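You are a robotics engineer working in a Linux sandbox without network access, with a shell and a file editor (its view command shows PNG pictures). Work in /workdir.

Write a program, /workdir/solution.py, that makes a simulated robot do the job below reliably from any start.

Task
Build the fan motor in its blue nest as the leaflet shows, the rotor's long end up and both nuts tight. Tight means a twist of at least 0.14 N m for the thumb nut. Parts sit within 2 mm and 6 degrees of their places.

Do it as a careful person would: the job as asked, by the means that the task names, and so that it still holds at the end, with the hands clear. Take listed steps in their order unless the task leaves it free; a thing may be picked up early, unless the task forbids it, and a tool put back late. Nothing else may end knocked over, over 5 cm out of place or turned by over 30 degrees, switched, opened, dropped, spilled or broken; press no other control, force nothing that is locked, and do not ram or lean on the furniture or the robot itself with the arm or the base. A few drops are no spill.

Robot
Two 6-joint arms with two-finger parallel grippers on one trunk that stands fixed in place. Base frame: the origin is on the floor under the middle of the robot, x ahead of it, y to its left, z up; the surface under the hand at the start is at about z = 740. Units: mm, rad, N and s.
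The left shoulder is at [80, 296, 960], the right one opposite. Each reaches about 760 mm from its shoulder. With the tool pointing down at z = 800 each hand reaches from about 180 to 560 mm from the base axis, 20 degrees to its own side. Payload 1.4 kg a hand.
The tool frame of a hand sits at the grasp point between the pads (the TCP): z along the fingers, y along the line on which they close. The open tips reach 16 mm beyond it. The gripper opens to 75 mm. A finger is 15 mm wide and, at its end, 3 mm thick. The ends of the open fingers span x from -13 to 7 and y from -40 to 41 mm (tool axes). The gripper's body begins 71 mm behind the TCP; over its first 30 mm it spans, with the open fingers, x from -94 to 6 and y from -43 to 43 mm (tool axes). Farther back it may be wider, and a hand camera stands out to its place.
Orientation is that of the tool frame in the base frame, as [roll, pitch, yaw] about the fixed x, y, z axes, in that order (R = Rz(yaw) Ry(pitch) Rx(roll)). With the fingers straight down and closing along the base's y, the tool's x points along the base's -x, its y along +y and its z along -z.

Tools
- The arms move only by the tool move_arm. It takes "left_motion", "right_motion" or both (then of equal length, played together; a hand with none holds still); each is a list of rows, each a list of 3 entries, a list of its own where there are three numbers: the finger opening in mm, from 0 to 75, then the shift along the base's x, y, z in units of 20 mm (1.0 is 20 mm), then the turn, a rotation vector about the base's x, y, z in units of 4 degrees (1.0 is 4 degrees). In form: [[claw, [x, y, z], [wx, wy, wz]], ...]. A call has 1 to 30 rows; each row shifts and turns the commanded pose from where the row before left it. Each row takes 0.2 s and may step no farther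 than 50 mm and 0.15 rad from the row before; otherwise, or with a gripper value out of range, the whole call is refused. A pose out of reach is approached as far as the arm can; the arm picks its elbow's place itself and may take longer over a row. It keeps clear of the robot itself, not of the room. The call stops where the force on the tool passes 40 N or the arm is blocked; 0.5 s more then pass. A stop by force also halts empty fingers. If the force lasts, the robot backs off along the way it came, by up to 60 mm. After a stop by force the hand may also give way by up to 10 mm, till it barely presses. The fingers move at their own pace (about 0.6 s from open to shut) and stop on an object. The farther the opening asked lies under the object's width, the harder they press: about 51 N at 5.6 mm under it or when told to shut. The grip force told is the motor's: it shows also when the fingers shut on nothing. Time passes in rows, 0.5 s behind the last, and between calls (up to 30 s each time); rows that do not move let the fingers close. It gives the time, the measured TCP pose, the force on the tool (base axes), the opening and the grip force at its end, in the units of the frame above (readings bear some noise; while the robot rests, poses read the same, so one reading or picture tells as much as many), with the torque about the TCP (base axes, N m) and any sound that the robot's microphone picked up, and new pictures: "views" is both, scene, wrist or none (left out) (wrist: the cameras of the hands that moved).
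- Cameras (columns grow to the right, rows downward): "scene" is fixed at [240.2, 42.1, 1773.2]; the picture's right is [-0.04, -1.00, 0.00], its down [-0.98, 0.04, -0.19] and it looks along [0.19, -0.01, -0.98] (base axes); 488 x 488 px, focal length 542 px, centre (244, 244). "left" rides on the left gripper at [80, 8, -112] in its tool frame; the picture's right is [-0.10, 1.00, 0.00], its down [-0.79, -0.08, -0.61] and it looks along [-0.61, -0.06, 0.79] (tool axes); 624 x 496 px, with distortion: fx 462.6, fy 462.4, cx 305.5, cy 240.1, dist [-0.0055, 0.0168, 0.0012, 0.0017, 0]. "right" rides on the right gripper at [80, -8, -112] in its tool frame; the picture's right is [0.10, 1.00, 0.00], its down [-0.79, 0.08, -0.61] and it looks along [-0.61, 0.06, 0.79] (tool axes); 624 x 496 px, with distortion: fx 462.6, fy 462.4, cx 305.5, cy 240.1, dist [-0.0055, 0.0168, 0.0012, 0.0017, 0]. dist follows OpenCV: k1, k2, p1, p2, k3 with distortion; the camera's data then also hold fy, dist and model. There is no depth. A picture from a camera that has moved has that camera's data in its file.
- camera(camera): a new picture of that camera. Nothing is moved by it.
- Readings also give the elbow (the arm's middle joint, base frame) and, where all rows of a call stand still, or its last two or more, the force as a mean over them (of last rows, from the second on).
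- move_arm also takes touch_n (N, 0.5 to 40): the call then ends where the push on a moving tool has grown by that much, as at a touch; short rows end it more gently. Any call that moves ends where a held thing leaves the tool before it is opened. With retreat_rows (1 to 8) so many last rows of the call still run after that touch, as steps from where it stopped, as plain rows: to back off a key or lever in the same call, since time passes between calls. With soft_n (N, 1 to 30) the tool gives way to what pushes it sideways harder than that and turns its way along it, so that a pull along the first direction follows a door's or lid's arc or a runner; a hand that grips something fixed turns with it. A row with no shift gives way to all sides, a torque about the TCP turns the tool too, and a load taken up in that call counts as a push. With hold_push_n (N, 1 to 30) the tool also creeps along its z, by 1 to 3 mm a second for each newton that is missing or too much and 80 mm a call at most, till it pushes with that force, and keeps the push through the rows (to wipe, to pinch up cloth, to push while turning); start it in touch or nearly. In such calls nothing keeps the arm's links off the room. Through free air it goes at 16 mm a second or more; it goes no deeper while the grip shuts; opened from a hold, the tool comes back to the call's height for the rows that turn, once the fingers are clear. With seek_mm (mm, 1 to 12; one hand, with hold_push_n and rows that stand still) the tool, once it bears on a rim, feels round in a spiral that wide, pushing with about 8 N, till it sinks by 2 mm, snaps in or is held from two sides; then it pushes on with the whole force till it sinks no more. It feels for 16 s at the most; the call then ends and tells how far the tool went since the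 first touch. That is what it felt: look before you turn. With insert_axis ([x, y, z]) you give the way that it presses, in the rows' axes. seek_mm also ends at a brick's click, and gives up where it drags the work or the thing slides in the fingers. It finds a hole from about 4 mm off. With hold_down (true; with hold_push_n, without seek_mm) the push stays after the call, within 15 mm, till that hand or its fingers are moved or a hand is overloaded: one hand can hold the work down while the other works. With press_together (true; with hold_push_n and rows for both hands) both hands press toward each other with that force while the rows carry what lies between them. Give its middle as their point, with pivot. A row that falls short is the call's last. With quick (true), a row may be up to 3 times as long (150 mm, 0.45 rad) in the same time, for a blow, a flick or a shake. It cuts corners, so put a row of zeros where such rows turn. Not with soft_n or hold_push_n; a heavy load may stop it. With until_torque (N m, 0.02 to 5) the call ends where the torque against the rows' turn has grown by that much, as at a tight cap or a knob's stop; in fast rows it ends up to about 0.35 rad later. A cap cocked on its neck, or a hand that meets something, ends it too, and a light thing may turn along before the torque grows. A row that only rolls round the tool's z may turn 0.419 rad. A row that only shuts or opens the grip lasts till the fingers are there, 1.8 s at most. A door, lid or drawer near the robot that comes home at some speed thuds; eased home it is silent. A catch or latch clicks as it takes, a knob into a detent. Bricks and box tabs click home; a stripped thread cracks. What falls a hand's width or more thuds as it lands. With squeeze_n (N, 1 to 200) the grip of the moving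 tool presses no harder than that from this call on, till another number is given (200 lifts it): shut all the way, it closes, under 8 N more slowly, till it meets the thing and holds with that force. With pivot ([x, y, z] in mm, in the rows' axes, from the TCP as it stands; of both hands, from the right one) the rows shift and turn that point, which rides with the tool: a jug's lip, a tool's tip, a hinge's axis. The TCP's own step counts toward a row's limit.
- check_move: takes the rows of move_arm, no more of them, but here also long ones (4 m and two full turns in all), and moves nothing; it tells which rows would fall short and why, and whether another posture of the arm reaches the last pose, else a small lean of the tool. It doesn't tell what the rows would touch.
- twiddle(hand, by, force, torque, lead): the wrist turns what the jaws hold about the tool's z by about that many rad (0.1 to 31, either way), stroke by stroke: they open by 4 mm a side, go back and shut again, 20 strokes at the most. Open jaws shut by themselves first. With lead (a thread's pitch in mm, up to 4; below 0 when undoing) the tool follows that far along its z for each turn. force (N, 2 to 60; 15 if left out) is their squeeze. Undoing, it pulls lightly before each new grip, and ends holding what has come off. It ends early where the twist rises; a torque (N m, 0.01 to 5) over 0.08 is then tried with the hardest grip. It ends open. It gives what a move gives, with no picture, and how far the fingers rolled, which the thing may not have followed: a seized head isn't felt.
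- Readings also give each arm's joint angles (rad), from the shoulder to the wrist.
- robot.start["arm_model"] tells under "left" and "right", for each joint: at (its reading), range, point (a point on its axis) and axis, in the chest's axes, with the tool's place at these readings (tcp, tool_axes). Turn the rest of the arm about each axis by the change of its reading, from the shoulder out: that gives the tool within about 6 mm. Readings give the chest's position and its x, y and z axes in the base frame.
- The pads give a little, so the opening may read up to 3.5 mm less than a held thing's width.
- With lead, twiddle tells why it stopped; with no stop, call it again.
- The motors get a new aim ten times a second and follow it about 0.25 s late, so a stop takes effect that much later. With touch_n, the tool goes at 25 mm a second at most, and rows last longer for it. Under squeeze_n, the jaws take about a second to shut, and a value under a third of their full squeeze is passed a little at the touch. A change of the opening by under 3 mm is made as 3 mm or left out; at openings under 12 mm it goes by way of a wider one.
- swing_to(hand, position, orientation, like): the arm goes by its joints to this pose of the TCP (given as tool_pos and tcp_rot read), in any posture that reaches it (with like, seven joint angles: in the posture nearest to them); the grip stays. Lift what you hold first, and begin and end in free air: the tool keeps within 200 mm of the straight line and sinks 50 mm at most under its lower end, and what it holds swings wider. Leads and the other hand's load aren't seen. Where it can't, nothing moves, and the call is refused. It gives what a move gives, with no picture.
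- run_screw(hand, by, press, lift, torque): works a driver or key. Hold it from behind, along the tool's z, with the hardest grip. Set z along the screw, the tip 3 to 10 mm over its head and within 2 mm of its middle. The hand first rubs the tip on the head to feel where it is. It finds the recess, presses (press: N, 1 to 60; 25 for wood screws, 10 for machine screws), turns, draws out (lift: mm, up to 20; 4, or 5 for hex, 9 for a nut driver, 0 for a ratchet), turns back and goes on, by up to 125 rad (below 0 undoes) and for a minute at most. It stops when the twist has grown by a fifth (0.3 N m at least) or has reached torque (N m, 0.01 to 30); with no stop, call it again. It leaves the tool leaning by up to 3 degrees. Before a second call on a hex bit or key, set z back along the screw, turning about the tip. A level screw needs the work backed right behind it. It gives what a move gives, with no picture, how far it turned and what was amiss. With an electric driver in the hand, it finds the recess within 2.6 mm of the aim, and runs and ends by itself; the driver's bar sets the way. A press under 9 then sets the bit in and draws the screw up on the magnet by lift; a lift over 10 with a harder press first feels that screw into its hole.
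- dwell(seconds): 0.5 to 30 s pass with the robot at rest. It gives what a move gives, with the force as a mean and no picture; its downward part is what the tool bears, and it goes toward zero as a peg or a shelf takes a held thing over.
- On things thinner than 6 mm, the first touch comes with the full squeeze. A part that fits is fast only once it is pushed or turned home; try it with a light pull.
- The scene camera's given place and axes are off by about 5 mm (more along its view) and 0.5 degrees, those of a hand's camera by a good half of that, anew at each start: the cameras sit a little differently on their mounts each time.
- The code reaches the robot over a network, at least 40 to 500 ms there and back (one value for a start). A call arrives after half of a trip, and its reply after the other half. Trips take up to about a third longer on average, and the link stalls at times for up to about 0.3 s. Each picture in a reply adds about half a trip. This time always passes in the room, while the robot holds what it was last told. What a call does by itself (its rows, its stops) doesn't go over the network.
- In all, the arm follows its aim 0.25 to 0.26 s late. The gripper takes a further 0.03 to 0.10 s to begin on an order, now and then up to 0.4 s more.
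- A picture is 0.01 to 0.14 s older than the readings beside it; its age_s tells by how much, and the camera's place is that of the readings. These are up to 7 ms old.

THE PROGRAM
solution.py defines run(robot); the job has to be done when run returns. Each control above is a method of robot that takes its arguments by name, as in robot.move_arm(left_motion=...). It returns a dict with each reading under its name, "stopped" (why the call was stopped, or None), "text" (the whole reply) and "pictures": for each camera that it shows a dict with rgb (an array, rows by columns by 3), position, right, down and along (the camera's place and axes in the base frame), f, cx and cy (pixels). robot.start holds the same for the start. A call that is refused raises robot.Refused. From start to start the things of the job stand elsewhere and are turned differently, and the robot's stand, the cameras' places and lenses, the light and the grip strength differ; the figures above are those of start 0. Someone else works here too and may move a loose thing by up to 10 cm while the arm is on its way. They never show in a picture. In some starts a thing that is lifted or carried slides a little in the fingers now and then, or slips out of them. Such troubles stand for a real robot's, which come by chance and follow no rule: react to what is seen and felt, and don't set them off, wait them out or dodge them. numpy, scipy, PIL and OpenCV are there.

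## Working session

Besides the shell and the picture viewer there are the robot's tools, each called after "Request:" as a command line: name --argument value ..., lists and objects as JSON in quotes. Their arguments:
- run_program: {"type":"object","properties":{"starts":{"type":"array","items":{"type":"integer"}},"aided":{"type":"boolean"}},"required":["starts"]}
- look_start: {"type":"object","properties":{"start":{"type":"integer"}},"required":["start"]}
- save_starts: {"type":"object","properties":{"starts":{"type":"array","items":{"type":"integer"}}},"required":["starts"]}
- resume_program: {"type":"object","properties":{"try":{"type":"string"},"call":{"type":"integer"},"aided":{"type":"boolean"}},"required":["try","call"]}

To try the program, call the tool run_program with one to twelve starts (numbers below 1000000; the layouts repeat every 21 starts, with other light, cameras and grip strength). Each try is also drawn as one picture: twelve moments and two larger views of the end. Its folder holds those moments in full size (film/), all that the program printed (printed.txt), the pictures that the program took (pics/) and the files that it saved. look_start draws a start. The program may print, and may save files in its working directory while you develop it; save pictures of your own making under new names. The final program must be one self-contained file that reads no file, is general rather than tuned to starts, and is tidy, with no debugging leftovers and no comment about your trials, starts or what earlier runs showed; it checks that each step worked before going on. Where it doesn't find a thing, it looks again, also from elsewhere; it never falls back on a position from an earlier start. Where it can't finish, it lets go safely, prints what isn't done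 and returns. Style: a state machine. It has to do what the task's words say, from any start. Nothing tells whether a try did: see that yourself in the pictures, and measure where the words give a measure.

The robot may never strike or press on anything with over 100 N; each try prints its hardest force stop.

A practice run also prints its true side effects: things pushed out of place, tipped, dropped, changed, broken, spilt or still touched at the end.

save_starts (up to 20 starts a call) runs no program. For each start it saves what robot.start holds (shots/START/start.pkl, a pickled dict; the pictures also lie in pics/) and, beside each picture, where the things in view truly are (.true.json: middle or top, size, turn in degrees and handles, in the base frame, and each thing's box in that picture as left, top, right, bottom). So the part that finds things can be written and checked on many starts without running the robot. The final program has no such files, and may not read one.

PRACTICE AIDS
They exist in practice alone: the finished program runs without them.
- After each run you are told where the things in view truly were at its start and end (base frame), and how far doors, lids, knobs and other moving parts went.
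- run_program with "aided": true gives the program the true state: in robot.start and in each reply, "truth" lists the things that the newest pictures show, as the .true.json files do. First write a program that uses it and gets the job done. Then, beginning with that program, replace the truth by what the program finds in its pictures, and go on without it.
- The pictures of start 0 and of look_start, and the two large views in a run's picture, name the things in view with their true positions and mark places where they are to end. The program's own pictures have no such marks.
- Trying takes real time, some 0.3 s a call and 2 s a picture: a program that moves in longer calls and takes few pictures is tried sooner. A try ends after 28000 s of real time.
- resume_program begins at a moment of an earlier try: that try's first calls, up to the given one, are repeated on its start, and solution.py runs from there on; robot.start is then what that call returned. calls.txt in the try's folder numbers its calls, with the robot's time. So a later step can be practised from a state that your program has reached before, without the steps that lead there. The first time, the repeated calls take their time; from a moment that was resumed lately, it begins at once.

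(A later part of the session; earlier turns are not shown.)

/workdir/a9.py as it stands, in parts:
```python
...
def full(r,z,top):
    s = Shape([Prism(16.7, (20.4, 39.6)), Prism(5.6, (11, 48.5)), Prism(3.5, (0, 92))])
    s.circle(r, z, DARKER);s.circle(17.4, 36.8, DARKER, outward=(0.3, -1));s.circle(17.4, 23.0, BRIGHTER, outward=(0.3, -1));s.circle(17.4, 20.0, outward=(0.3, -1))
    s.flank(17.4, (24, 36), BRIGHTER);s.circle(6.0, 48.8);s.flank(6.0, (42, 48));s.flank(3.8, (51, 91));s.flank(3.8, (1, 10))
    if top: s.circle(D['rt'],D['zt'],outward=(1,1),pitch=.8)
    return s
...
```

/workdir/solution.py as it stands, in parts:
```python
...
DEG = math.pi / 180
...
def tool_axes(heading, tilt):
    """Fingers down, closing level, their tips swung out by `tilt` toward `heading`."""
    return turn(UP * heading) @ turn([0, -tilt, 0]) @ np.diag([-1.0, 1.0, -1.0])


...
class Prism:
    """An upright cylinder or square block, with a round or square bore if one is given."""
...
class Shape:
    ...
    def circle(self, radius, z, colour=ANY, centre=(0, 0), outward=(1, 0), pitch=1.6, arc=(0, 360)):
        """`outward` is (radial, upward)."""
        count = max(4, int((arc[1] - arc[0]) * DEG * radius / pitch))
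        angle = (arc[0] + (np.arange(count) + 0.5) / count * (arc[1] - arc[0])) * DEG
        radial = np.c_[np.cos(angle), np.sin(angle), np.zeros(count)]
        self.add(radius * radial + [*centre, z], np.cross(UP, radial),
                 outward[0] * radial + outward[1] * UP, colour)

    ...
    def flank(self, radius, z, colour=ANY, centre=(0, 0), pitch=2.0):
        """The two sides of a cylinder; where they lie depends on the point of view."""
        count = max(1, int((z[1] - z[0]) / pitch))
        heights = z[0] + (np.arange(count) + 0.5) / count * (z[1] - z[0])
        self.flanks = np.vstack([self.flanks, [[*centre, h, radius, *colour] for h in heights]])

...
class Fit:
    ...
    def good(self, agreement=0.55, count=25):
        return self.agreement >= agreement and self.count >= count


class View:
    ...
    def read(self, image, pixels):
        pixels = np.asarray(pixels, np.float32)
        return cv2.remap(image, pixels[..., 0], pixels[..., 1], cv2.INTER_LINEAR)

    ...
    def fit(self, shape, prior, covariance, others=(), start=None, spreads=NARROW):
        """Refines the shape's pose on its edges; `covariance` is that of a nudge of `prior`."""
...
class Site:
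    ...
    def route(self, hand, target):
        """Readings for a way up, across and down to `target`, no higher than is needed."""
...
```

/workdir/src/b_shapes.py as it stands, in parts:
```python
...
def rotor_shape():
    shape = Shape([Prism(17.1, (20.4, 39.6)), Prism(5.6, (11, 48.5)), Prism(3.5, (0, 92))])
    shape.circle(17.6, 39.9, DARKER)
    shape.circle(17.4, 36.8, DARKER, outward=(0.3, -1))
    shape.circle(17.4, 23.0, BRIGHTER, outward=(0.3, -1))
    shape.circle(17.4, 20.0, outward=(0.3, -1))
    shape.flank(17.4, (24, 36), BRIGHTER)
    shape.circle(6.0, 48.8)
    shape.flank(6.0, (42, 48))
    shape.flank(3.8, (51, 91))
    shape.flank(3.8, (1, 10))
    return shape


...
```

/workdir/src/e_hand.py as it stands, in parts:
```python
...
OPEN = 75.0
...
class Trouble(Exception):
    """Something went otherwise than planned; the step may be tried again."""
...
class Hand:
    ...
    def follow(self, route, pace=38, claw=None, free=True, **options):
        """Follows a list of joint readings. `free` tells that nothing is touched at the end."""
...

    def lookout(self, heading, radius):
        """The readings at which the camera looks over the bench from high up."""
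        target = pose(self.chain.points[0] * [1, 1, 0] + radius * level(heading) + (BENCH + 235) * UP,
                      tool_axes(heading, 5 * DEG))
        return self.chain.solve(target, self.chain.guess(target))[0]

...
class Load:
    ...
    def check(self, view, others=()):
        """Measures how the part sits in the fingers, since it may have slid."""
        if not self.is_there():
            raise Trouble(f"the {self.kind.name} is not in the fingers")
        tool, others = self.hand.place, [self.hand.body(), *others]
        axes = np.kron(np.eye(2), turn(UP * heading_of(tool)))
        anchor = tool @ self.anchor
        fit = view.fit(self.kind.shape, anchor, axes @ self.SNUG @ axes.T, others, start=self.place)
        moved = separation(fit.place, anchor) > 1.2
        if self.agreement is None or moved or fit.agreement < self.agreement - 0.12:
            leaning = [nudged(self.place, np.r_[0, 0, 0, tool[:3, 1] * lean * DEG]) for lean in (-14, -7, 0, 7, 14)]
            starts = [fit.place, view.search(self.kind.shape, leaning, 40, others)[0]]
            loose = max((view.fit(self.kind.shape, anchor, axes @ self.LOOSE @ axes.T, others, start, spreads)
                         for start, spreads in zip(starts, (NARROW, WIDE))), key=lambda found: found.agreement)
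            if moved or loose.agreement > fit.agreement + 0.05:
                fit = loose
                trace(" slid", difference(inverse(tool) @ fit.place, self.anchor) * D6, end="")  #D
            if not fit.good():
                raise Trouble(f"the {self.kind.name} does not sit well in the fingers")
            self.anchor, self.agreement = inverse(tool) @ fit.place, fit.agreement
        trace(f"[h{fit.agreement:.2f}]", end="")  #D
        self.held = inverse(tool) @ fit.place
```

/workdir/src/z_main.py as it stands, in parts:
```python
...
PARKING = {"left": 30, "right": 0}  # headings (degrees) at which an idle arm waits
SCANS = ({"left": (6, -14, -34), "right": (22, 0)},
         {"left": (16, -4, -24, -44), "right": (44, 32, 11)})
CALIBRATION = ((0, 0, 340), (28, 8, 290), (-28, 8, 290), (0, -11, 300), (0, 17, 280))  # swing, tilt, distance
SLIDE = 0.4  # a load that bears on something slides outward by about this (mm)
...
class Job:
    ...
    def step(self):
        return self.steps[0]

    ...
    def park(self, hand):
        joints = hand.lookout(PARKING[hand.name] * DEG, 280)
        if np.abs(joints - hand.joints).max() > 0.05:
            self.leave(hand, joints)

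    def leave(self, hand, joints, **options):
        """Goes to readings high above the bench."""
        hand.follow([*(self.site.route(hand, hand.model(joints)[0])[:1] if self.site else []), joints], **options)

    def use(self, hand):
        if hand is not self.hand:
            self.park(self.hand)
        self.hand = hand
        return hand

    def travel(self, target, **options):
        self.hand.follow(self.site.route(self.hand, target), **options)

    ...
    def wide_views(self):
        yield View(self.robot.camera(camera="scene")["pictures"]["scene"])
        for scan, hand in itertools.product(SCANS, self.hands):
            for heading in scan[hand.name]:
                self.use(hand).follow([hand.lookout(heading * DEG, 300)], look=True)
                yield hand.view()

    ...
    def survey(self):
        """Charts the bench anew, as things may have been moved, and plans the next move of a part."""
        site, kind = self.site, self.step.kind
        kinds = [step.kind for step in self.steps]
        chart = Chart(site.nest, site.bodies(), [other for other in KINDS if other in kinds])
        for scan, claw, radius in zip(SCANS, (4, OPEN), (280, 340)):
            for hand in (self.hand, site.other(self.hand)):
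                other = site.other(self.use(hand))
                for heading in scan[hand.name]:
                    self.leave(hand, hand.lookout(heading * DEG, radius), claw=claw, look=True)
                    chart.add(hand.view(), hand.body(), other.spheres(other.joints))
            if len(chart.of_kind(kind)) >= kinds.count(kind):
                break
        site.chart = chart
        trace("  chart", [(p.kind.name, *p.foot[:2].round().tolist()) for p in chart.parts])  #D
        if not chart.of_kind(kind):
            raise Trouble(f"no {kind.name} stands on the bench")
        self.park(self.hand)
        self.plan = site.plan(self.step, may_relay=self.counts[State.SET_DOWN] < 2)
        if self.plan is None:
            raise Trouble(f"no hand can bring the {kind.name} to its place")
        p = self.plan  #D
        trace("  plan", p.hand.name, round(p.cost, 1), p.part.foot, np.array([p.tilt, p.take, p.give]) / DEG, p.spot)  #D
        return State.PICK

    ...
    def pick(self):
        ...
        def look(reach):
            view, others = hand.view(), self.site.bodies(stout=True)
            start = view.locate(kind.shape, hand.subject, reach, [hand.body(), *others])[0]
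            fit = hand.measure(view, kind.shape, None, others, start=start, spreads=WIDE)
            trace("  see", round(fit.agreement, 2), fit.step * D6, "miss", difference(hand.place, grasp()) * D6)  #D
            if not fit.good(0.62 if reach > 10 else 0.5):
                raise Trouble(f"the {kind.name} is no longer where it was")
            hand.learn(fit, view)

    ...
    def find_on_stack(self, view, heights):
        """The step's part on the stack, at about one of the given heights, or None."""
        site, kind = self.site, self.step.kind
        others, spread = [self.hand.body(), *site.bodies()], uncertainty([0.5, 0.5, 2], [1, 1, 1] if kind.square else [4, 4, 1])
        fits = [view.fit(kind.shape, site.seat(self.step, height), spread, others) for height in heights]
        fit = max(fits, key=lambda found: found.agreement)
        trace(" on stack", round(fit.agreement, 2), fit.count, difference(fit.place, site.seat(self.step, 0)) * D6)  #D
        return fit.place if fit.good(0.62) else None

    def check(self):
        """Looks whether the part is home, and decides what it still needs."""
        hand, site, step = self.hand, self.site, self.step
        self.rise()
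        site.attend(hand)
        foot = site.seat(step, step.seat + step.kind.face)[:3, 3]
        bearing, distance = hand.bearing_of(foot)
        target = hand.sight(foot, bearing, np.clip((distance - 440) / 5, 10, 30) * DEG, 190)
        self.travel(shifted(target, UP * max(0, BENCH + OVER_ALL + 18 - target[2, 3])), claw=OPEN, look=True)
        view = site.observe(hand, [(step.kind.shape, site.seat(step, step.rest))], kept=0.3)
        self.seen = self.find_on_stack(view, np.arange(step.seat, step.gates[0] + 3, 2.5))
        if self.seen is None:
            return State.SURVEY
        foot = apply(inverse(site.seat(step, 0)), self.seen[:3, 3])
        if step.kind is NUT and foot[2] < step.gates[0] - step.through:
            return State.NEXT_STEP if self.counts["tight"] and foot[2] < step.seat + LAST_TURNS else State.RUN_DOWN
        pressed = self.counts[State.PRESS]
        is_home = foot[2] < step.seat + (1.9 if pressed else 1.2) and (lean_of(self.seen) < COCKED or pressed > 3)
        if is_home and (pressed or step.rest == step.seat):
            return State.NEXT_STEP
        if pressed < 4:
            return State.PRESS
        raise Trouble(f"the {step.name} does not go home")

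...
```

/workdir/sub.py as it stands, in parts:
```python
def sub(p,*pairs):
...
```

```bash
cd /workdir && cat src/f_survey.py src/g_site.py; cat sm.py sub.py lg.sh
```

```text
# ---------------------------------------------------------------------------------------------
# Finding things on the bench by their colours
# ---------------------------------------------------------------------------------------------

CELL = 2.0
GRID_CORNER = np.array([200.0, -640.0])
GRID_SIZE = (310, 660)  # cells along x (columns) and y (rows)


def ramp(values, low, high):
    return np.clip((values - low) / (high - low), 0, 1).astype(np.float32)


def tints(view):
    """For each colour of note, how much each pixel has it; all are judged against the green mat."""
    logs = np.log(view.rgb + 10)
    red, blue, light = logs[..., 0] - logs[..., 1], logs[..., 2] - logs[..., 1], logs.mean(2)
    green = (red < -0.25) & (blue < 0.1)
    if green.sum() < 200:
        raise Trouble("the mat is not in view")
    red, blue, light = (channel - np.median(channel[green]) for channel in (red, blue, light))
    warm = ramp(red, 0.2, 0.36)
    return {"mat": (1 - warm) * ramp(np.abs(blue), 0.34, 0.2),
            "blue": ramp(blue - 0.4 * red, 0.3, 0.42),
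            "grey": warm * ramp(red, 0.85, 0.7) * ramp(blue, -0.1, 0.0) * ramp(light, -0.45, -0.2),
            "alloy": warm * ramp(red, 0.85, 0.7) * ramp(blue, 0.11, 0.16) * ramp(light, -0.45, -0.2),
            "brass": warm * ramp(red, 1.05, 0.9) * ramp(blue, 0.05, -0.1),
            "copper": ramp(red, 0.7, 0.9) * ramp(blue, 0.05, -0.15),
            "red": ramp(red, 0.58, 0.72) * ramp(blue, -0.15, 0.0),
            "dark": ramp(light, -0.25, -0.5)}


def from_above(view, image, height):
    """The image laid out on the grid, right for what lies `height` above the bench."""
    cells = np.array([[CELL, 0, GRID_CORNER[0]], [0, CELL, GRID_CORNER[1]], [0, 0, BENCH + height], [0, 0, 1]])
    lens = np.array([[view.focal[0], 0, view.centre[0]], [0, view.focal[1], view.centre[1]], [0, 0, 1]])
    mapping = lens @ (inverse(view.camera) @ cells)[:3]
    flat = cv2.warpPerspective(image, mapping, GRID_SIZE, flags=cv2.INTER_LINEAR | cv2.WARP_INVERSE_MAP)
    columns, rows = np.meshgrid(*map(np.arange, GRID_SIZE), sparse=True)
    return flat * (mapping[2, 0] * columns + mapping[2, 1] * rows + mapping[2, 2] > 0)


def on_bench(cells):
    """The places of cells that are given as (column, row)."""
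    cells = np.asarray(cells, float)
    return np.concatenate([GRID_CORNER + CELL * cells, np.full_like(cells[..., :1], BENCH)], -1)


def cells_of(points):
    return np.rint((points[:, :2] - GRID_CORNER) / CELL).astype(np.int32)


def blue_patch(view):
    """The rough pose of the nest, up to quarter turns, or None if it does not show whole."""
    blue = (from_above(view, tints(view)["blue"], 12) > 0.5).astype(np.uint8)
    blue = cv2.morphologyEx(cv2.morphologyEx(blue, cv2.MORPH_OPEN, np.ones((2, 2))), cv2.MORPH_CLOSE, np.ones((9, 9)))
    outlines = cv2.findContours(blue, cv2.RETR_EXTERNAL, cv2.CHAIN_APPROX_NONE)[0]
    if not outlines:
        return None
    middle, size, angle = cv2.minAreaRect(max(outlines, key=lambda line: cv2.contourArea(cv2.convexHull(line))))
    whole = 68 < min(size) * CELL and 95 < max(size) * CELL < 190
    return upright(on_bench(middle), angle * DEG) if whole else None


def clear_of_robot(view, body, spheres):
    """1 for the pixels that show neither this gripper nor the other arm."""
    clear = np.ones(view.rgb.shape[:2], np.uint8)
    shape, place = body
    for solid in shape.solids:
        corners = view.project(apply(place, solid.corners))
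        cv2.fillConvexPoly(clear, cv2.convexHull(np.clip(corners, -5000, 5000).astype(np.int32)), 0)
    for *centre, radius in spheres:
        depth = apply(inverse(view.camera), centre)[2]
        if depth > radius:
            cv2.circle(clear, tuple(map(int, view.project(centre))), int(view.focal[0] * radius / depth), 0, -1)
    return cv2.erode(clear, np.ones((9, 9))).astype(np.float32)


def ring_mean(image, inner, outer):
    steps = np.arange(-int(outer / CELL), int(outer / CELL) + 1) * CELL
    radius = np.hypot(*np.meshgrid(steps, steps))
    ring = ((radius >= inner) & (radius <= outer)).astype(np.float32)
    return cv2.filter2D(image, -1, ring / ring.sum(), borderType=cv2.BORDER_CONSTANT)


def likely_places(view, colours, clear, kind):
    """The places on the bench at which the picture has all the signs of a kind, the best first."""
    seen = from_above(view, clear, kind.face)
    score, valid = 0, True
    for colour, inner, outer, share in kind.signs:
        shown = ring_mean(seen, inner, outer)
        mean = ring_mean(from_above(view, colours[colour] * clear, kind.face), inner, outer) / (shown + 1e-3)
        valid = valid & (mean > share) & (shown > (0.45 if colour == "mat" else 0.75))
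        score = score + mean * (0.4 if colour == "mat" else 1)
    score, places = (score * valid).astype(np.float32), []
    while score.max() > 0 and len(places) < 5:
        cell = cv2.minMaxLoc(score)[3]
        places.append(on_bench(cell))
        cv2.circle(score, cell, int(1.5 * kind.radius / CELL), 0, -1)
    return places


class Part:
    """A part that stands on the bench; `merit` tells how well it was seen."""

    def __init__(self, kind, place, merit):
        self.kind = kind
        self.place = place
        self.merit = merit

    @property
    def foot(self):
        return self.place[:3, 3]


class Chart:
    """What a round of pictures showed of the bench: the parts, and where else the mat is not bare."""

    CLUTTER_HEIGHT = 22.0
    SPINDLES = Shape([Prism(13, (0, 112)), *(Prism(10, (0, 92), centre) for centre in STUDS)])

    def __init__(self, nest, fixed, kinds):
        self.nest = nest
        self.fixed = fixed
        self.kinds = kinds
        self.parts = []
        self.sights = []
        self.bare = np.zeros(GRID_SIZE[::-1], bool)
        self.room = np.full(GRID_SIZE[::-1], 1000.0)

    def of_kind(self, kind):
        return [part for part in self.parts if part.kind is kind]

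    def add(self, view, body, spheres):
        colours, clear = tints(view), clear_of_robot(view, body, spheres)
        seen = from_above(view, clear, 0) > 0.9
        self.bare |= seen & (from_above(view, colours["mat"], 0) > 0.5)
        self.sights.append((view.eye, seen))
        for kind in self.kinds:
            for foot in likely_places(view, colours, clear, kind):
                taken = [part.foot for part in self.parts if part.kind is not kind and part.kind.square]
                on_stack = hidden(foot[None] + kind.face * UP, view.eye, [(self.SPINDLES, self.nest)])[0]
                if not on_stack and all(np.linalg.norm(foot - other) > 40 for other in [self.nest[:3, 3], *taken]):
                    self.confirm(view, kind, foot, [body, *self.fixed])
        self.map_clutter()

    def confirm(self, view, kind, foot, others):
        start = view.search(kind.shape, kind.turns(foot), 4, others)[0]
        start[2, 3] = BENCH
        fit = view.fit(kind.shape, start, uncertainty([4, 4, 0.1], [0.1, 0.1, 4 if kind.square else 0.1]), others)
        if not fit.good(0.68, 50):
            return
        part = Part(kind, fit.place, fit.agreement - np.linalg.norm(foot - view.eye) / 1000)
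        rivals = [other for other in self.parts
                  if np.linalg.norm(other.foot - part.foot) < 0.7 * (kind.radius + other.kind.radius) + 4]
        if all(other.merit < part.merit for other in rivals):
            self.parts = [other for other in self.parts if other not in rivals] + [part]

    def map_clutter(self):
        """Finds what covers the mat without being a known thing, and each cell's distance from it."""
        posts = [(self.nest[:3, 3], 72, 18), (self.nest[:3, 3], 42, 103),
                 *((part.foot, part.kind.radius, part.kind.height) for part in self.parts)]
        ring = np.array([level(angle) for angle in np.arange(0, 2 * math.pi, 0.4)])
        clutter = np.zeros_like(self.bare)
        for eye, seen in self.sights:
            shown = seen.astype(np.uint8)
            for foot, radius, height in posts:
                rim = foot + (radius + 7) * ring
                cast = eye + (rim + height * UP - eye) * (eye[2] - BENCH) / (eye[2] - BENCH - height)
                cv2.fillConvexPoly(shown, cv2.convexHull(cells_of(np.vstack([rim, cast]))), 0)
            clutter |= shown > 0
        clutter = cv2.morphologyEx((clutter & ~self.bare).astype(np.uint8), cv2.MORPH_OPEN, np.ones((4, 4)))
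        self.room = cv2.distanceTransform(1 - clutter, cv2.DIST_L2, 3) * CELL

    def clearance(self, points, but=None):
        """How far the points keep from everything on the bench outside the nest."""
        columns, rows = np.clip(cells_of(points), 0, np.array(GRID_SIZE) - 1).T
        heights = points[:, 2] - BENCH
        gap = np.maximum(self.room[rows, columns], heights - self.CLUTTER_HEIGHT).min()
        for part in self.parts:
            if part is not but:
                gap = min(gap, part.kind.bounds.distance(points - part.foot))
        return gap


# ---------------------------------------------------------------------------------------------
# The workplace: what stands where, and which grasps and ways are free
# ---------------------------------------------------------------------------------------------

TILTS = np.arange(14, 55, 4) * DEG
MAT_REACH = 540.0  # the mat is taken to be free this far to either side of the nest
OVER_ALL = 115.0  # higher than any part
HOVER = 16.0  # a part comes straight down from this far over the stack
STACK_PLAY = uncertainty([1.0, 1.0, 0.2], [0.25, 0.25, 1.5])  # of the motor in its nest
NUT_CLAW = 30.0
CHART_ERROR = 4.0
RELAY_COST = 12.0


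class Plan:
    """How a part is to be moved: the hand's tilt, its headings, and a spot if it goes to the bench."""

    def __init__(self, cost, hand, part, tilt, take, give, spot=None):
        self.cost = cost
        self.hand = hand
        self.part = part
        self.tilt = tilt
        self.take = take
        self.give = give
        self.spot = spot


Strokes = collections.namedtuple("Strokes", "hand tilt headings")


def tilt_cost(tilt):
    return 0.5 * abs(tilt / DEG - 18) + 1.5 * max(0.0, tilt / DEG - 34)


def crowding(gap):
    return 1.2 * max(0.0, 4.5 - gap) ** 2 if gap > -7 else np.inf


def pressing(top, heading, tilt):
    """The tool's pose at which the fingertips bear on either side of `top`."""
    axes = tool_axes(heading, tilt)
    return pose(top - axes @ [FINGER_FRONT - 1.5, 0, FINGER_END], axes)


def turning(foot, heading, tilt):
    """The tool's pose for turning a nut, with its rim well within the pads."""
    return NUT.grasp(foot - UP - 2 * level(heading), heading, tilt)


class Site:
    """The nest, the stack that is built in it, and the chart of the bench round it."""

    def __init__(self, hands, nest):
        self.hands = hands
        self.nest = self.home = self.stack = nest
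        self.built = REAR
        self.chart = None
        self.mishaps = []  # the hands and poses at which the present step went wrong

    def bodies(self, stout=False):
        """The nest and the stack; `stout` allows for a stud or the shaft that is right before the lens."""
        rods = [Prism(solid.half[0] + 3, np.add(solid.z, 3), solid.centre)
                for solid in self.built.solids if stout and solid.half[0] < 4]
        return [(NEST, self.nest), (self.built, self.stack)] + [(Shape(rods), self.stack)] * stout

    def other(self, hand):
        return self.hands[hand is self.hands[0]]

    def seat(self, step, height):
        return self.stack @ pose([*step.centre, height])

    def top(self):
        return max(solid.z[1] for solid in self.built.solids)

    # ----- looking

    def attend(self, hand):
        hand.attend(self.stack, STACK_PLAY)

    def observe(self, hand, cover=(), kept=0.94, needed=True):
        """Corrects the hand's pose, that of the stack and that of the load from one picture."""
        view = hand.view()
        if hand.load:
            hand.load.check(view, self.bodies())
            cover = [*cover, (hand.load.kind.shape, hand.load.place)]
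        hand.loosen(self.home, STACK_PLAY, kept)
        hand.track(view, NEST, self.nest, [*cover, (self.built, hand.subject)], 0.78)
        if not hand.track(view, self.built, None, [*cover, (NEST, self.nest)], 0.62) and needed:
            raise Trouble("the motor does not show as expected")
        self.stack = hand.subject
        return view

    # ----- room

    def clearance(self, points, but=None):
        """How far the points keep from all things `but` the charted part by which they are placed."""
        gap = self.chart.clearance(points, but) - CHART_ERROR if self.chart else np.inf
        near = points[np.linalg.norm(points - self.nest[:3, 3] - 50 * UP, axis=1) < 120]
        if len(near):
            to_nest = min(shape.distance(apply(inverse(place), near)) for shape, place in self.bodies())
            gap = min(gap, to_nest - CHART_ERROR * (but is not None))
        return gap

    def gaps(self, tool, claw, but=None):
        """How far the gripper keeps from things at large, and from the studs and the shaft."""
        rods = self.built.rods()
        local = apply(inverse(tool) @ self.stack, rods[:, :3])
        return (self.clearance(apply(tool, gripper_points(claw)), but),
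                min((solid.distance(local) - rods[:, 3]).min() for solid in gripper_shape(claw, 1, 0).solids))

    def strain(self, hand, target, bend=0.7):
        """The cost of a pose: the arm should be well bent, over the mat, away from the other arm and untroubled."""
        joints = hand.reach(target, bend)
        if joints is None:
            return np.inf
        own, other = hand.spheres(joints), self.other(hand).spheres(self.other(hand).joints)
        apart = np.linalg.norm(own[:, None, :3] - other[:, :3], axis=2) - own[:, 3:] - other[:, 3]
        if apart.min() < 0 or np.abs(own[-len(HAND_BALLS):, 1] - self.nest[1, 3]).max() > MAT_REACH:
            return np.inf
        alike = [difference(target, place) for tried, place in self.mishaps if tried is hand]
        return (50 * max(0.0, 1.2 - joints[2]) ** 2
                + sum(10 * math.exp(-16 * step[3:] @ step[3:]) for step in alike if math.hypot(*step[:2]) < 25))

    def route(self, hand, target):
        """Readings for a way up, across and down to `target`, no higher than is needed."""
        points, end = gripper_points(hand.opening)[::3], hand.nearest(target)
        if hand.load:
            points = np.vstack([points, apply(hand.load.held, hand.load.kind.underside())])
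        for height in (40, 65, 90, 125, 150, 180):
            ends = [hand.nearest(shifted(place, UP * max(0, BENCH + height - apply(place, points)[:, 2].min())))
                    for place in (hand.place, target)]
            swept = np.vstack([apply(hand.model(joints)[0], points) for joints in np.linspace(*ends, 24)])
            lowest = swept[:, 2].min() - BENCH
            if lowest > OVER_ALL or hand.load and lowest > 25 and self.clearance(swept) > 13:
                break
        return [*ends, end]

    # ----- plans

    def best_heading(self, hand, kind, place, tilt, rise, crowd):
        """The cheapest heading at which to hold a part that is at `place`, as (cost, heading)."""
        foot = place[:3, 3]
        bearing, best = hand.bearing_of(foot)[0], (np.inf, None)
        if hand.reach(kind.grasp(foot, bearing, tilt)) is None:
            return best
        pitch = 90 * DEG if kind.square else 7.5 * DEG
        for swing in sorted(wrap(yaw_of(place) - bearing, pitch) + np.arange(-9, 10) * pitch, key=abs):
            cost, grasp = 0.15 * abs(swing) / DEG, kind.grasp(foot, bearing + swing, tilt)
            if cost >= best[0] or abs(swing) > 66 * DEG:
                break
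            cost += crowd(grasp)
            if cost < best[0]:
                cost += self.strain(hand, grasp)
            if cost < best[0] and self.strain(hand, shifted(grasp, rise * UP), 0.62) < np.inf:
                best = cost, bearing + swing
        return best

    def taking(self, hand, part, tilt):
        def crowd(grasp):
            under_camera = apply(grasp, CAMERA_BODY[:3])[2] - CAMERA_BODY[3] - BENCH
            return sum(map(crowding, [under_camera - 2, *self.gaps(grasp, part.kind.claw, part)]))

        return self.best_heading(hand, part.kind, part.place, tilt, 30, crowd)

    def giving(self, hand, step, tilt):
        kind = step.kind

        def crowd(grasp):
            gaps = [self.gaps(grasp, claw) for claw in (kind.width - 1, kind.release_claw())]
            if kind is not NUT:
                top = self.seat(step, step.seat + kind.face)[:3, 3]
                gaps.append((np.inf, self.gaps(pressing(top, heading_of(grasp), tilt), step.span)[1] + 1.5))
            return sum(map(crowding, np.min(gaps, axis=0)))

        return self.best_heading(hand, kind, self.seat(step, step.rest), tilt, self.top() + HOVER - step.rest, crowd)

    def plan(self, step, may_relay):
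        """The cheapest way to bring a part to its seat; it may be better set down nearer first."""
        ways = [(hand, tilt, tilt_cost(tilt), *self.giving(hand, step, tilt)) for hand in self.hands for tilt in TILTS]
        takes = {(hand, tilt, part): self.taking(hand, part, tilt)
                 for hand in self.hands for tilt in TILTS for part in self.chart.of_kind(step.kind)}
        plans = [Plan(base + giving + takes[hand, tilt, part][0], hand, part, tilt, takes[hand, tilt, part][1], give)
                 for hand, tilt, base, giving, give in ways for part in self.chart.of_kind(step.kind)]
        best = min(plans, key=lambda plan: plan.cost)
        finisher, _, base, giving, _ = min(ways, key=lambda way: way[2] + way[3])
        (hand, tilt, part), (taking, take) = min(takes.items(), key=lambda item: tilt_cost(item[0][1]) + item[1][0])
        relayed = tilt_cost(tilt) / 2 + taking + base + giving + RELAY_COST * (2 if step.kind is ROTOR else 1)
        if may_relay and relayed < best.cost:
            spot = self.free_spot(hand, finisher, part, tilt)
            if spot:
                return Plan(relayed, hand, part, tilt, take, *spot)
        return best if best.cost < np.inf else None

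    def free_spot(self, hand, finisher, part, tilt):
        """A heading and a bare place on the mat where one hand can leave a part for the next."""
        bare = cv2.distanceTransform(self.chart.bare.astype(np.uint8), cv2.DIST_L2, 3) * CELL
        spots = on_bench(list(itertools.product(range(50, 200, 10), range(10, GRID_SIZE[1], 10))))
        spots = spots[bare[tuple(cells_of(spots).T[::-1])] > part.kind.radius + 25]
        spots = sorted(spots, key=lambda spot: sum(abs(arm.bearing_of(spot)[1] - 440) for arm in (hand, finisher))
                       + 0.15 * np.linalg.norm(spot - part.foot))
        for spot in spots[:120]:
            heading = hand.bearing_of(spot)[0]
            grasp = part.kind.grasp(spot, heading, tilt)
            if (self.clearance(spot[None]) > part.kind.radius + 35
                    and min(self.gaps(grasp, part.kind.claw, part)) > 8 and self.strain(hand, grasp) < np.inf):
                return heading, spot
        return None

    def strokes(self, step):
        """The hand, its tilt and the headings, first to last, for turning a nut on its stud."""
        foot, best = self.seat(step, step.seat)[:3, 3], (np.inf, None)
        for hand, tilt in itertools.product(self.hands, TILTS):
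            headings = hand.bearing_of(foot)[0] + np.arange(66, -67, -6) * DEG
            strains = {}
            for heading in headings:
                grasp = turning(foot, heading, tilt)
                roomy = min(*self.gaps(grasp, NUT.width), *self.gaps(grasp, NUT_CLAW)) > 3
                strains[heading] = self.strain(hand, grasp) if roomy else np.inf
            for is_free, run in itertools.groupby(headings, key=lambda heading: strains[heading] < np.inf):
                run = list(run)
                cost = tilt_cost(tilt) + 500 / len(run) + np.mean([strains[heading] for heading in run])
                if is_free and len(run) > 6 and cost < best[0]:
                    best = cost, Strokes(hand, tilt, run)
        return best[1]
import sys,glob,re
# short summary: only the unusual states of runs
LIM=dict(FIND_NEST=3,CALIBRATE=11,SURVEY=6,PICK=11,INSERT=14,RELEASE=5,CHECK=2,PRESS=12,RUN_DOWN=0,TIGHTEN=0,NEXT_STEP=0,FINISH=3)
for f in sorted(sum((glob.glob(f'/workdir/runs/{a}*/log.txt') for a in sys.argv[1:]),[])):
    L=open(f).read().split('\n');out=f.split('/')[-2]+':';step=None;real=''
    S=[(i,re.match(r'== (\w+) (.*) call (\d+) pics (\d+) t (\S+) real (\d+)',l)) for i,l in enumerate(L) if l.startswith('== ')]
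    for k,(i,m) in enumerate(S):
        j,n=S[k+1] if k+1<len(S) else (len(L),m);c=int(n[3])-int(m[3]);x=''
        for l in L[i:j]:
            if l.startswith('TROUBLE'): x+='<<'+l.split(' ',2)[2][:60]+'>>'
            s=re.search(r'slid \[([^]]*)\]',l)
            if s:
                v=list(map(float,s[1].split()));d=sum(a*a for a in v[:3])**.5
                if d>1.5 or abs(v[4])>3: x+=f'~{d:.0f}/{v[4]:.0f}'
            if re.search(r'\{ \d+ ',l) and not re.search(r'taken|torque grew|hardest at \d+ N \}',l): x+='{'+l.split('{')[1][:70]+'}'
        if x or c>LIM.get(m[1],-1) or m[1]=='PRESS' and 'lower' not in m[2]:
            if m[2]!=step: step=m[2];out+=f' | {step}'
            out+=f' {m[1][:4].lower()}@{m[3]}+{c}'+x
        real=m[1]+' t '+m[5]+' real '+m[6]
    print(out,'||',real)
def sub(p,*pairs):
    p='/workdir/src/'+p;s=open(p).read()
    for a,b in pairs:
        if isinstance(a,tuple):
            i=s.index(a[0]);assert s.count(a[0])==1,(p,a[0],s.count(a[0]));j=s.index(a[1],i+1) if a[1] else len(s);s=s[:i]+b+s[j:]
        else:
            assert s.count(a)==1,(p,a,s.count(a))
            s=s.replace(a,b)
    open(p,'w').write(s)
#!/bin/bash
# lg.sh run call [lines]: the log from the state that begins at this call
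grep -v -E "taken|^  truth|hardest at [0-9]+ N \}|^$" /workdir/runs/$1*/log.txt | awk -v p="call $2 pics" 'index($0,p){f=1} f' | head -${3:-20} | cut -c1-${4:-160} | tr -s ' '
```

```bash
cd /workdir && sed -n 88,135p src/e_hand.py; cat build.py; cat x2.py x6.py
```

```text
    # ----- readings

    def take(self, reply):
        self.reply = reply
        self.read = pose(reply[self.name + "_tool_pos"],
                         Rotation.from_euler("xyz", reply[self.name + "_tcp_rot"]).as_matrix())
        self.opening = reply[self.name + "_opening"]
        joints = np.array(reply[self.name + "_joint angles"])[self.chain.used]
        weights = np.array([5.0] * 3 + [0.7e3] * 3)  # against the noise of the joints' own readings
        slopes = self.chain.jacobian(joints) * weights[:, None]
        miss = difference(self.read, self.chain.forward(joints)) * weights
        self.pass_through(joints + np.linalg.solve(slopes.T @ slopes + 1e6 * np.eye(6), slopes.T @ miss))

    def pass_through(self, joints):
        """Follows the backlash, and lets the local error fade with the way gone."""
        self.slack = np.clip(self.slack + (joints - self.joints) / PLAY, -1, 1)
        kept = math.exp(-np.linalg.norm(joints - self.joints) / 0.6)
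        self.joints = joints
        self.errors[LOCAL] *= kept
        self.doubt[LOCAL] *= kept
        self.doubt[:, LOCAL] *= kept
        self.doubt[LOCAL, LOCAL] += np.diag(ERROR_SPREAD[LOCAL] ** 2) * (1 - kept ** 2) * 1.3

    def twist(self, axis):
        """The torque that the motors tell of, about the upright line through `axis` (N m)."""
        force = self.reply[self.name + "_ft_force"]
        return self.reply[self.name + "_torque"][2] + np.cross(self.place[:3, 3] - axis, force)[2] / 1000

    def model(self, joints):
        """The true pose at these readings, and how it depends on the errors."""
        tool, points, axes = self.chain.frames(joints)
        centres = [points[1:3].mean(0), points[2:4].mean(0), points[3], points[4], apply(tool, [-43, 0, -95])]
        torque = (np.cross(tool[:3, 3] - points, -self.push - self.weight * UP) * axes).sum(1) / 1000
        for link, (mass, centre) in enumerate(zip(LINK_MASSES, centres)):
            torque[:link + 2] += (np.cross(centre - points, -9.81e-3 * mass * UP) * axes).sum(1)[:link + 2]
        slack = -PLAY * self.slack
        e = self.errors
        true_joints = joints + e[OFFSETS] + e[SAG] * torque + (1 + e[SLACK]) * slack
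        place = nudged(pose(MIDDLE), e[FRAME]) @ pose(-MIDDLE) @ self.chain.forward(true_joints)
        place = nudged(place @ nudged(np.eye(4), e[TOOL]), e[LOCAL])
        jacobian = self.chain.jacobian(true_joints)
        return place, np.hstack([jacobian, jacobian * torque, jacobian * slack, np.kron(np.eye(2), place[:3, :3]),
                                 lever(place[:3, 3] - MIDDLE - e[FRAME][:3]), np.eye(6), np.zeros((6, 6))])

    @property
    def place(self):
        return self.model(self.joints)[0]

import sys,glob,re
# build.py final | dev [run call STATE] | files...
src=''.join(open(f).read() for f in sorted(glob.glob('/workdir/src/[a-z]_*.py')))
a=sys.argv[1:] or ['dev']
if a[0]=='final': src=''.join(l for l in src.splitlines(True) if not l.rstrip().endswith('#D'))
else:
    src+=open('/workdir/devrun.py').read()+'RESUME=%r\n'%((a[1],int(a[2]),a[3]) if len(a)>3 else None,)
    if len(a)==2 or len(a)==5: src+=open(a[-1]).read()
open('/workdir/solution.py','w').write(src)
Job.run_down=lambda job: State.NEXT_STEP
STEPS[5].seat=STEPS[6].seat=74.6
# drops every part on its way, to see how they land
import random
def _insert(self):
    hand,site=self.hand,self.site
    route=site.route(hand,self.in_line(site.top()+HOVER+3) if self.plan.spot is None else self.holding(self.plan.spot+25*UP))
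    rows=hand.spaced([hand.joints,*route],38);k=random.randint(2,max(3,int(len(rows)*0.7)))
    R=[];cmd=hand.command
    for i,q in enumerate(rows):
        a=hand.aim_for(q,0);s=difference(hand.chain.forward(a),cmd);cmd=nudged(cmd,s)
        R.append([0.0 if i<k else min(75.,hand.load.kind.width+6),(s[:3]/20).tolist(),(s[3:]/4/DEG).tolist()])
    hand.take(self.robot.move_arm(**{hand.name+'_motion':R[:30]}));hand.command=hand.read if hand.reply['stopped'] else cmd;hand.aim=a;hand.claw=R[-1][0];hand.lag.lose_command()
    hand.load=None;hand.weight=0.;p=hand.model(rows[k])[0][:3,3];self.park(hand)
    T=self.robot.camera(camera='scene').get('truth') or []
    w=self.step.kind.name.split()[-1]
    print(w,'at',(p-[0,0,740]).round(),[(*map(int,t['centre']),t.get('tilt')) for t in T if w in t['name'] and 'rear' not in t['name']])
    self.steps.pop(0);self.counts.clear()
    return State.SURVEY if self.steps else State.END
Job.insert=Job.set_down=_insert
_init=Job.__init__
def init(self,robot):
    _init(self,robot);self.steps=[STEPS[i] for i in (0,0,0,4,4,1,1,5,5,2)]
Job.__init__=init
def _rec_(self):
    print('skip',self.step.name,self.trouble);self.hand.load=None
    if self.counts[State.RECOVER]>1: self.steps.pop(0);self.counts.clear()
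    return State.SURVEY if self.steps else State.END
Job.recover=_rec_
_give=Site.giving
Site.giving=lambda s,hand,step,tilt:_give(s,hand,step,tilt)
```

```bash
cd /workdir && cat > e1.py <<'EOF'
from sub import sub
sub('b_shapes.py',
('Prism(17.1, (20.4, 39.6))','Prism(16.7, (20.4, 39.6))'),
('    shape.flank(3.8, (1, 10))\n','    shape.flank(3.8, (1, 10))\n    shape.circle(2.96, 93.5, outward=(1, 1), pitch=0.8)\n'))
sub('e_hand.py',
('            if not fit.good():\n                raise Trouble(f"the {self.kind.name} does not sit','            if not fit.good(0.45):\n                raise Trouble(f"the {self.kind.name} does not sit'),
('def lookout(self, heading, radius):','def lookout(self, heading, radius=280, tilt=5 * DEG):'),
('tool_axes(heading, 5 * DEG))','tool_axes(heading, tilt))'))
sub('z_main.py',
(('SCANS = (','CALIBRATION ='),'''Scan = collections.namedtuple("Scan", "radius tilt claw headings")
SCANS = (Scan(280, 5, 4, {"left": (6, -14, -34), "right": (22, 0)}),
         Scan(340, 5, OPEN, {"left": (16, -4, -24, -44), "right": (44, 32, 11)}),
         Scan(280, -18, 4, {"left": (10, -20, -50), "right": (55, 25, -5)}))
'''),
('hand.lookout(PARKING[hand.name] * DEG, 280)','hand.lookout(PARKING[hand.name] * DEG)'),
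('''            for heading in scan[hand.name]:
                self.use(hand).follow([hand.lookout(heading * DEG, 300)], look=True)''','''            for heading in scan.headings[hand.name]:
                self.use(hand).follow([hand.lookout(heading * DEG, scan.radius, scan.tilt * DEG)], look=True)'''),
('''        for scan, claw, radius in zip(SCANS, (4, OPEN), (280, 340)):''','''        for scan in SCANS:'''),
('''                for heading in scan[hand.name]:
                    self.leave(hand, hand.lookout(heading * DEG, radius), claw=claw, look=True)''','''                for heading in scan.headings[hand.name]:
                    self.leave(hand, hand.lookout(heading * DEG, scan.radius, scan.tilt * DEG), claw=scan.claw, look=True)'''),
('fit.good(0.62 if reach > 10 else 0.5)','fit.good(0.6 if reach > 20 else 0.42)'),
('return fit.place if fit.good(0.62) else None','return fit.place if fit.good() else None'),
('(1.9 if pressed else 1.2)','(1.9 if pressed or step.kind.square else 1.2)'),
('''    def travel(self, target, **options):
        self.hand.follow(self.site.route(self.hand, target), **options)''','''    def travel(self, target, **options):
        self.hand.follow(self.site.route(self.hand, target), pace=24 if self.hand.load else 38, **options)'''),
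)
EOF
python e1.py && python build.py dev && python -c "import ast;ast.parse(open('solution.py').read())"; sed -i "s/RELEASE=5,/RELEASE=5,REGRIP=14,/" sm.py; for k in 112 114 115 116 117 118 119 120 121 122 123 124; do echo -n "$k:$((k%21)) "; done
```

```text
112:7 114:9 115:10 116:11 117:12 118:13 119:14 120:15 121:16 122:17 123:18 124:19 
```

Request:
run_program --starts '[112,114,115,116,117,118,119,120]' --aided true

```text
start 112: the program ran to its end; ended at 1423 s after 629 calls; force stops 0; side effects: none; picture: runs/058_start112/film.png
truly, at the start (base frame, mm): ball bearing middle [628.0, -36.0, 743.0], turned 79.0 degrees; ball bearing middle [508.0, 285.0, 743.0], turned 90.0 degrees; wound stator middle [552.0, 144.0, 758.0], turned 84.0 degrees; rotor middle [653.0, -165.0, 786.0], turned -140.0 degrees; front motor bracket middle [458.0, -261.0, 752.0], turned 138.0 degrees; thumb nut middle [485.0, 122.0, 746.0], turned -124.0 degrees; thumb nut middle [435.0, -109.0, 746.0], turned 109.0 degrees
truly, at the end (base frame, mm): wound stator middle [535.0, -10.0, 780.0], turned 90.0 degrees; rotor middle [535.0, -10.0, 796.0], turned -116.0 degrees; front motor bracket middle [535.0, -10.0, 802.0], turned 89.0 degrees; thumb nut middle [512.0, 14.0, 816.0], turned -174.0 degrees; thumb nut middle [558.0, -34.0, 816.0], turned 59.0 degrees; rear motor bracket middle [535.0, -10.0, 783.0], turned -91.0 degrees
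The motor is built and both nuts are tight.

start 114: the program ran to its end; ended at 1269 s after 632 calls; force stops 0; side effects: none; picture: runs/058_start114/film.png
truly, at the start (base frame, mm): ball bearing middle [436.0, 452.0, 743.0], turned 1.0 degrees; ball bearing middle [483.0, 100.0, 743.0], turned 41.0 degrees; wound stator middle [662.0, 44.0, 758.0], turned 40.0 degrees; rotor middle [470.0, 44.0, 786.0], turned -138.0 degrees; front motor bracket middle [371.0, 148.0, 752.0], turned -74.0 degrees; thumb nut middle [579.0, 288.0, 746.0], turned -91.0 degrees; thumb nut middle [662.0, -103.0, 746.0], turned 128.0 degrees; rear motor bracket middle [535.0, 190.0, 783.0], turned -90.0 degrees
truly, at the end (base frame, mm): wound stator middle [535.0, 189.0, 780.0], turned 89.0 degrees; rotor middle [535.0, 190.0, 796.0], turned -116.0 degrees; front motor bracket middle [535.0, 190.0, 802.0], turned -91.0 degrees; thumb nut middle [558.0, 166.0, 816.0], turned -164.0 degrees; thumb nut middle [512.0, 214.0, 816.0], turned 149.0 degrees; rear motor bracket middle [535.0, 190.0, 783.0], turned -91.0 degrees
The motor is built and both nuts are tight.

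start 115: the program ran to its end; ended at 560 s after 251 calls; force stops 0; side effects: none; picture: runs/058_start115/film.png
truly, at the start (base frame, mm): ball bearing middle [447.0, 14.0, 743.0], turned -66.0 degrees; ball bearing middle [522.0, 347.0, 743.0], turned 114.0 degrees; wound stator middle [660.0, 298.0, 758.0], turned 90.0 degrees; rotor middle [377.0, 37.0, 786.0], turned -85.0 degrees; front motor bracket middle [386.0, 133.0, 752.0], turned 27.0 degrees; thumb nut middle [391.0, 314.0, 746.0], turned 116.0 degrees; thumb nut middle [504.0, -53.0, 746.0], turned 100.0 degrees; rear motor bracket middle [535.0, 190.0, 783.0], turned -90.0 degrees
truly, at the end (base frame, mm): ball bearing middle [534.0, 190.0, 757.0], turned -72.0 degrees; ball bearing middle [522.0, 347.0, 743.0], turned 114.0 degrees; wound stator middle [534.0, 190.0, 780.0], turned 90.0 degrees; rotor middle [452.0, 66.0, 758.0], turned -68.0 degrees; front motor bracket middle [386.0, 133.0, 752.0], turned 27.0 degrees; thumb nut middle [391.0, 314.0, 746.0], turned 116.0 degrees; thumb nut middle [504.0, -53.0, 746.0], turned 100.0 degrees; rear motor bracket middle [535.0, 190.0, 783.0], turned -90.0 degrees
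Not done: rotor, upper bearing, front bracket, first nut, second nut. Last trouble: a pose is out of the right arm's reach.

start 116: the program ran to its end; ended at 1377 s after 648 calls; force stops 0; side effects: none; picture: runs/058_start116/film.png
truly, at the start (base frame, mm): ball bearing middle [439.0, 90.0, 743.0], turned -29.0 degrees; ball bearing middle [390.0, 182.0, 743.0], turned 96.0 degrees; wound stator middle [481.0, 213.0, 758.0], turned 102.0 degrees; rotor middle [433.0, 13.0, 786.0], turned -5.0 degrees; front motor bracket middle [620.0, -196.0, 752.0], turned 105.0 degrees; thumb nut middle [654.0, -73.0, 746.0], turned 161.0 degrees; thumb nut middle [550.0, -296.0, 746.0], turned -51.0 degrees; rear motor bracket middle [535.0, 40.0, 783.0], turned -90.0 degrees
truly, at the end (base frame, mm): wound stator middle [535.0, 40.0, 780.0], turned 89.0 degrees; rotor middle [535.0, 40.0, 796.0], turned 6.0 degrees; front motor bracket middle [535.0, 39.0, 802.0], turned 89.0 degrees; thumb nut middle [512.0, 64.0, 816.0], turned 148.0 degrees; thumb nut middle [558.0, 16.0, 816.0], turned -51.0 degrees
The motor is built and both nuts are tight.

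start 117: the program ran to its end; ended at 1199 s after 628 calls; force stops 0; side effects: none; picture: runs/058_start117/film.png
truly, at the start (base frame, mm): ball bearing middle [523.0, -116.0, 743.0], turned -78.0 degrees; ball bearing middle [310.0, 13.0, 743.0], turned 24.0 degrees; wound stator middle [588.0, 111.0, 758.0], turned 162.0 degrees; rotor middle [507.0, -344.0, 786.0], turned 135.0 degrees; front motor bracket middle [355.0, -60.0, 752.0], turned -50.0 degrees; thumb nut middle [404.0, 43.0, 746.0], turned 129.0 degrees; thumb nut middle [380.0, -211.0, 746.0], turned 22.0 degrees; rear motor bracket middle [535.0, -10.0, 783.0], turned -90.0 degrees
truly, at the end (base frame, mm): wound stator middle [535.0, -10.0, 780.0], turned 180.0 degrees; rotor middle [535.0, -10.0, 796.0], turned 175.0 degrees; front motor bracket middle [535.0, -10.0, 802.0], turned -91.0 degrees; thumb nut middle [512.0, 14.0, 816.0], turned 93.0 degrees; thumb nut middle [558.0, -34.0, 816.0], turned 5.0 degrees; rear motor bracket middle [535.0, -10.0, 783.0], turned -91.0 degrees
The motor is built and both nuts are tight.

start 118: the program ran to its end; ended at 1334 s after 740 calls; force stops 0; side effects: none; picture: runs/058_start118/film.png
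truly, at the start (base frame, mm): ball bearing middle [382.0, 134.0, 743.0], turned 10.0 degrees; ball bearing middle [594.0, 199.0, 743.0], turned 114.0 degrees; wound stator middle [604.0, 95.0, 758.0], turned 164.0 degrees; rotor middle [418.0, -258.0, 786.0], turned -180.0 degrees; front motor bracket middle [430.0, -124.0, 752.0], turned 14.0 degrees; thumb nut middle [359.0, -1.0, 746.0], turned 126.0 degrees; thumb nut middle [418.0, -200.0, 746.0], turned -31.0 degrees; rear motor bracket middle [535.0, -10.0, 783.0], turned -90.0 degrees
truly, at the end (base frame, mm): wound stator middle [535.0, -10.0, 780.0], turned 180.0 degrees; rotor middle [535.0, -10.0, 796.0], turned -161.0 degrees; front motor bracket middle [534.0, -10.0, 802.0], turned -1.0 degrees; thumb nut middle [558.0, -34.0, 816.0], turned 39.0 degrees; thumb nut middle [512.0, 14.0, 816.0], turned -47.0 degrees; rear motor bracket middle [535.0, -10.0, 783.0], turned -91.0 degrees
The motor is built and both nuts are tight.

start 119: the program ran to its end; ended at 1470 s after 745 calls; force stops 0; side effects: none; picture: runs/058_start119/film.png
truly, at the start (base frame, mm): ball bearing middle [530.0, 134.0, 743.0], turned -82.0 degrees; ball bearing middle [490.0, 4.0, 743.0], turned -60.0 degrees; wound stator middle [645.0, 136.0, 758.0], turned 85.0 degrees; rotor middle [530.0, -341.0, 786.0], turned 102.0 degrees; front motor bracket middle [534.0, -160.0, 752.0], turned 131.0 degrees; thumb nut middle [449.0, -25.0, 746.0], turned -85.0 degrees; thumb nut middle [542.0, -230.0, 746.0], turned -162.0 degrees; rear motor bracket middle [585.0, -10.0, 783.0], turned -90.0 degrees
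truly, at the end (base frame, mm): wound stator middle [585.0, -10.0, 780.0], turned 89.0 degrees; rotor middle [585.0, -10.0, 796.0], turned 143.0 degrees; front motor bracket middle [584.0, -10.0, 802.0], turned 89.0 degrees; thumb nut middle [562.0, 13.0, 816.0], turned -154.0 degrees; thumb nut middle [608.0, -34.0, 816.0], turned -161.0 degrees; rear motor bracket middle [585.0, -10.0, 783.0], turned -91.0 degrees
The motor is built and both nuts are tight.

start 120: the program ran to its end; ended at 1380 s after 662 calls; force stops 0; side effects: none; picture: runs/058_start120/film.png
truly, at the start (base frame, mm): ball bearing middle [304.0, -2.0, 743.0], turned 117.0 degrees; ball bearing middle [568.0, 275.0, 743.0], turned 108.0 degrees; wound stator middle [616.0, 204.0, 758.0], turned -43.0 degrees; rotor middle [626.0, 99.0, 786.0], turned 109.0 degrees; front motor bracket middle [375.0, -185.0, 752.0], turned 115.0 degrees; thumb nut middle [613.0, 33.0, 746.0], turned -58.0 degrees; thumb nut middle [471.0, -79.0, 746.0], turned 56.0 degrees; rear motor bracket middle [535.0, 90.0, 783.0], turned -90.0 degrees
truly, at the end (base frame, mm): wound stator middle [535.0, 90.0, 780.0], turned -1.0 degrees; rotor middle [535.0, 90.0, 796.0], turned 100.0 degrees; front motor bracket middle [536.0, 90.0, 802.0], turned 179.0 degrees; thumb nut middle [512.0, 114.0, 816.0], turned -94.0 degrees; thumb nut middle [558.0, 66.0, 816.0], turned 38.0 degrees
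The motor is built and both nuts are tight.
```

```bash
cd /workdir; python sm.py 058
```

```text
058_start112: | rotor inse@101+9~2/0 | first nut inse@184+18 run_@206+111 tigh@317+140 | second nut pick@465+12 run_@485+77 tigh@562+64 || FINISH t 1418.7 real 2212
058_start114: | lower bearing regr@34+17 chec@51+1{ 52 stopped in row 3 (left hand): the held thing left the tool; the co}<<stopped in row 3 (left hand): the held thing left the tool; >> reco@52+1 | stator pick@70+7~4/8 set_@77+8 | upper bearing inse@159+23 | first nut pick@223+13 inse@236+18~1/5~2/-3 run_@258+101 tigh@359+93 | second nut set_@468+7 run_@500+69 tigh@569+60 || FINISH t 1265.8 real 1994
058_start115: | lower bearing chec@46+1{ 47 stopped in row 3 (left hand): the held thing left the tool; the co}<<stopped in row 3 (left hand): the held thing left the tool; >> reco@47+1 | rotor pick@93+7~23/0 inse@100+1{ 101 stopped in row 6 (left hand): the held thing left the tool; the c}<<stopped in row 6 (left hand): the held thing left the tool; >> reco@101+2 surv@104+18<<a pose is out of the right arm's reach>> reco@122+1 surv@124+13<<a pose is out of the right arm's reach>> reco@137+1 surv@139+14<<a pose is out of the right arm's reach>> reco@153+1 surv@155+13<<a pose is out of the right arm's reach>> reco@168+1 surv@170+14<<a pose is out of the right arm's reach>> reco@184+1 surv@186+14<<a pose is out of the right arm's reach>> reco@200+1 surv@202+14<<a pose is out of the right arm's reach>> reco@216+1 surv@218+14<<a pose is out of the right arm's reach>> reco@232+1 surv@234+15<<a pose is out of the right arm's reach>> give@249+0 || GIVE_UP t 556.9 real 423
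058_start116: | stator pick@64+12 | upper bearing inse@132+22 | first nut inse@202+14~1/6 run_@220+130 tigh@350+129 | second nut inse@495+18 run_@517+71 tigh@588+57 || FINISH t 1372.6 real 2234
058_start117: | lower bearing regr@33+26 | stator inse@83+7~4/2 | first nut run_@206+117 tigh@323+30<<a pose is out of the right arm's reach>> reco@353+1 run_@356+8 tigh@364+113 | second nut run_@503+56 tigh@559+66 || FINISH t 1195.6 real 2222
058_start118: | lower bearing pick@20+8~2/-1 | upper bearing pick@121+13 | first nut inse@188+19 run_@211+163 tigh@374+196 | second nut run_@602+69 tigh@671+66 || FINISH t 1330.4 real 2271
058_start119: | lower bearing regr@36+18 | first nut run_@203+160 tigh@363+179 | second nut run_@565+92 tigh@657+85 || FINISH t 1466.0 real 2297
058_start120: | lower bearing inse@27+23 | front bracket pick@167+7{ 174 stopped in row 5 (left hand): the held thing left the tool; the c}<<stopped in row 5 (left hand): the held thing left the tool; >> reco@174+2 set_@191+7 | first nut inse@241+19~1/5 run_@264+118 tigh@382+107 | second nut inse@504+19 run_@527+61 tigh@588+71 || FINISH t 1376.5 real 2110
```

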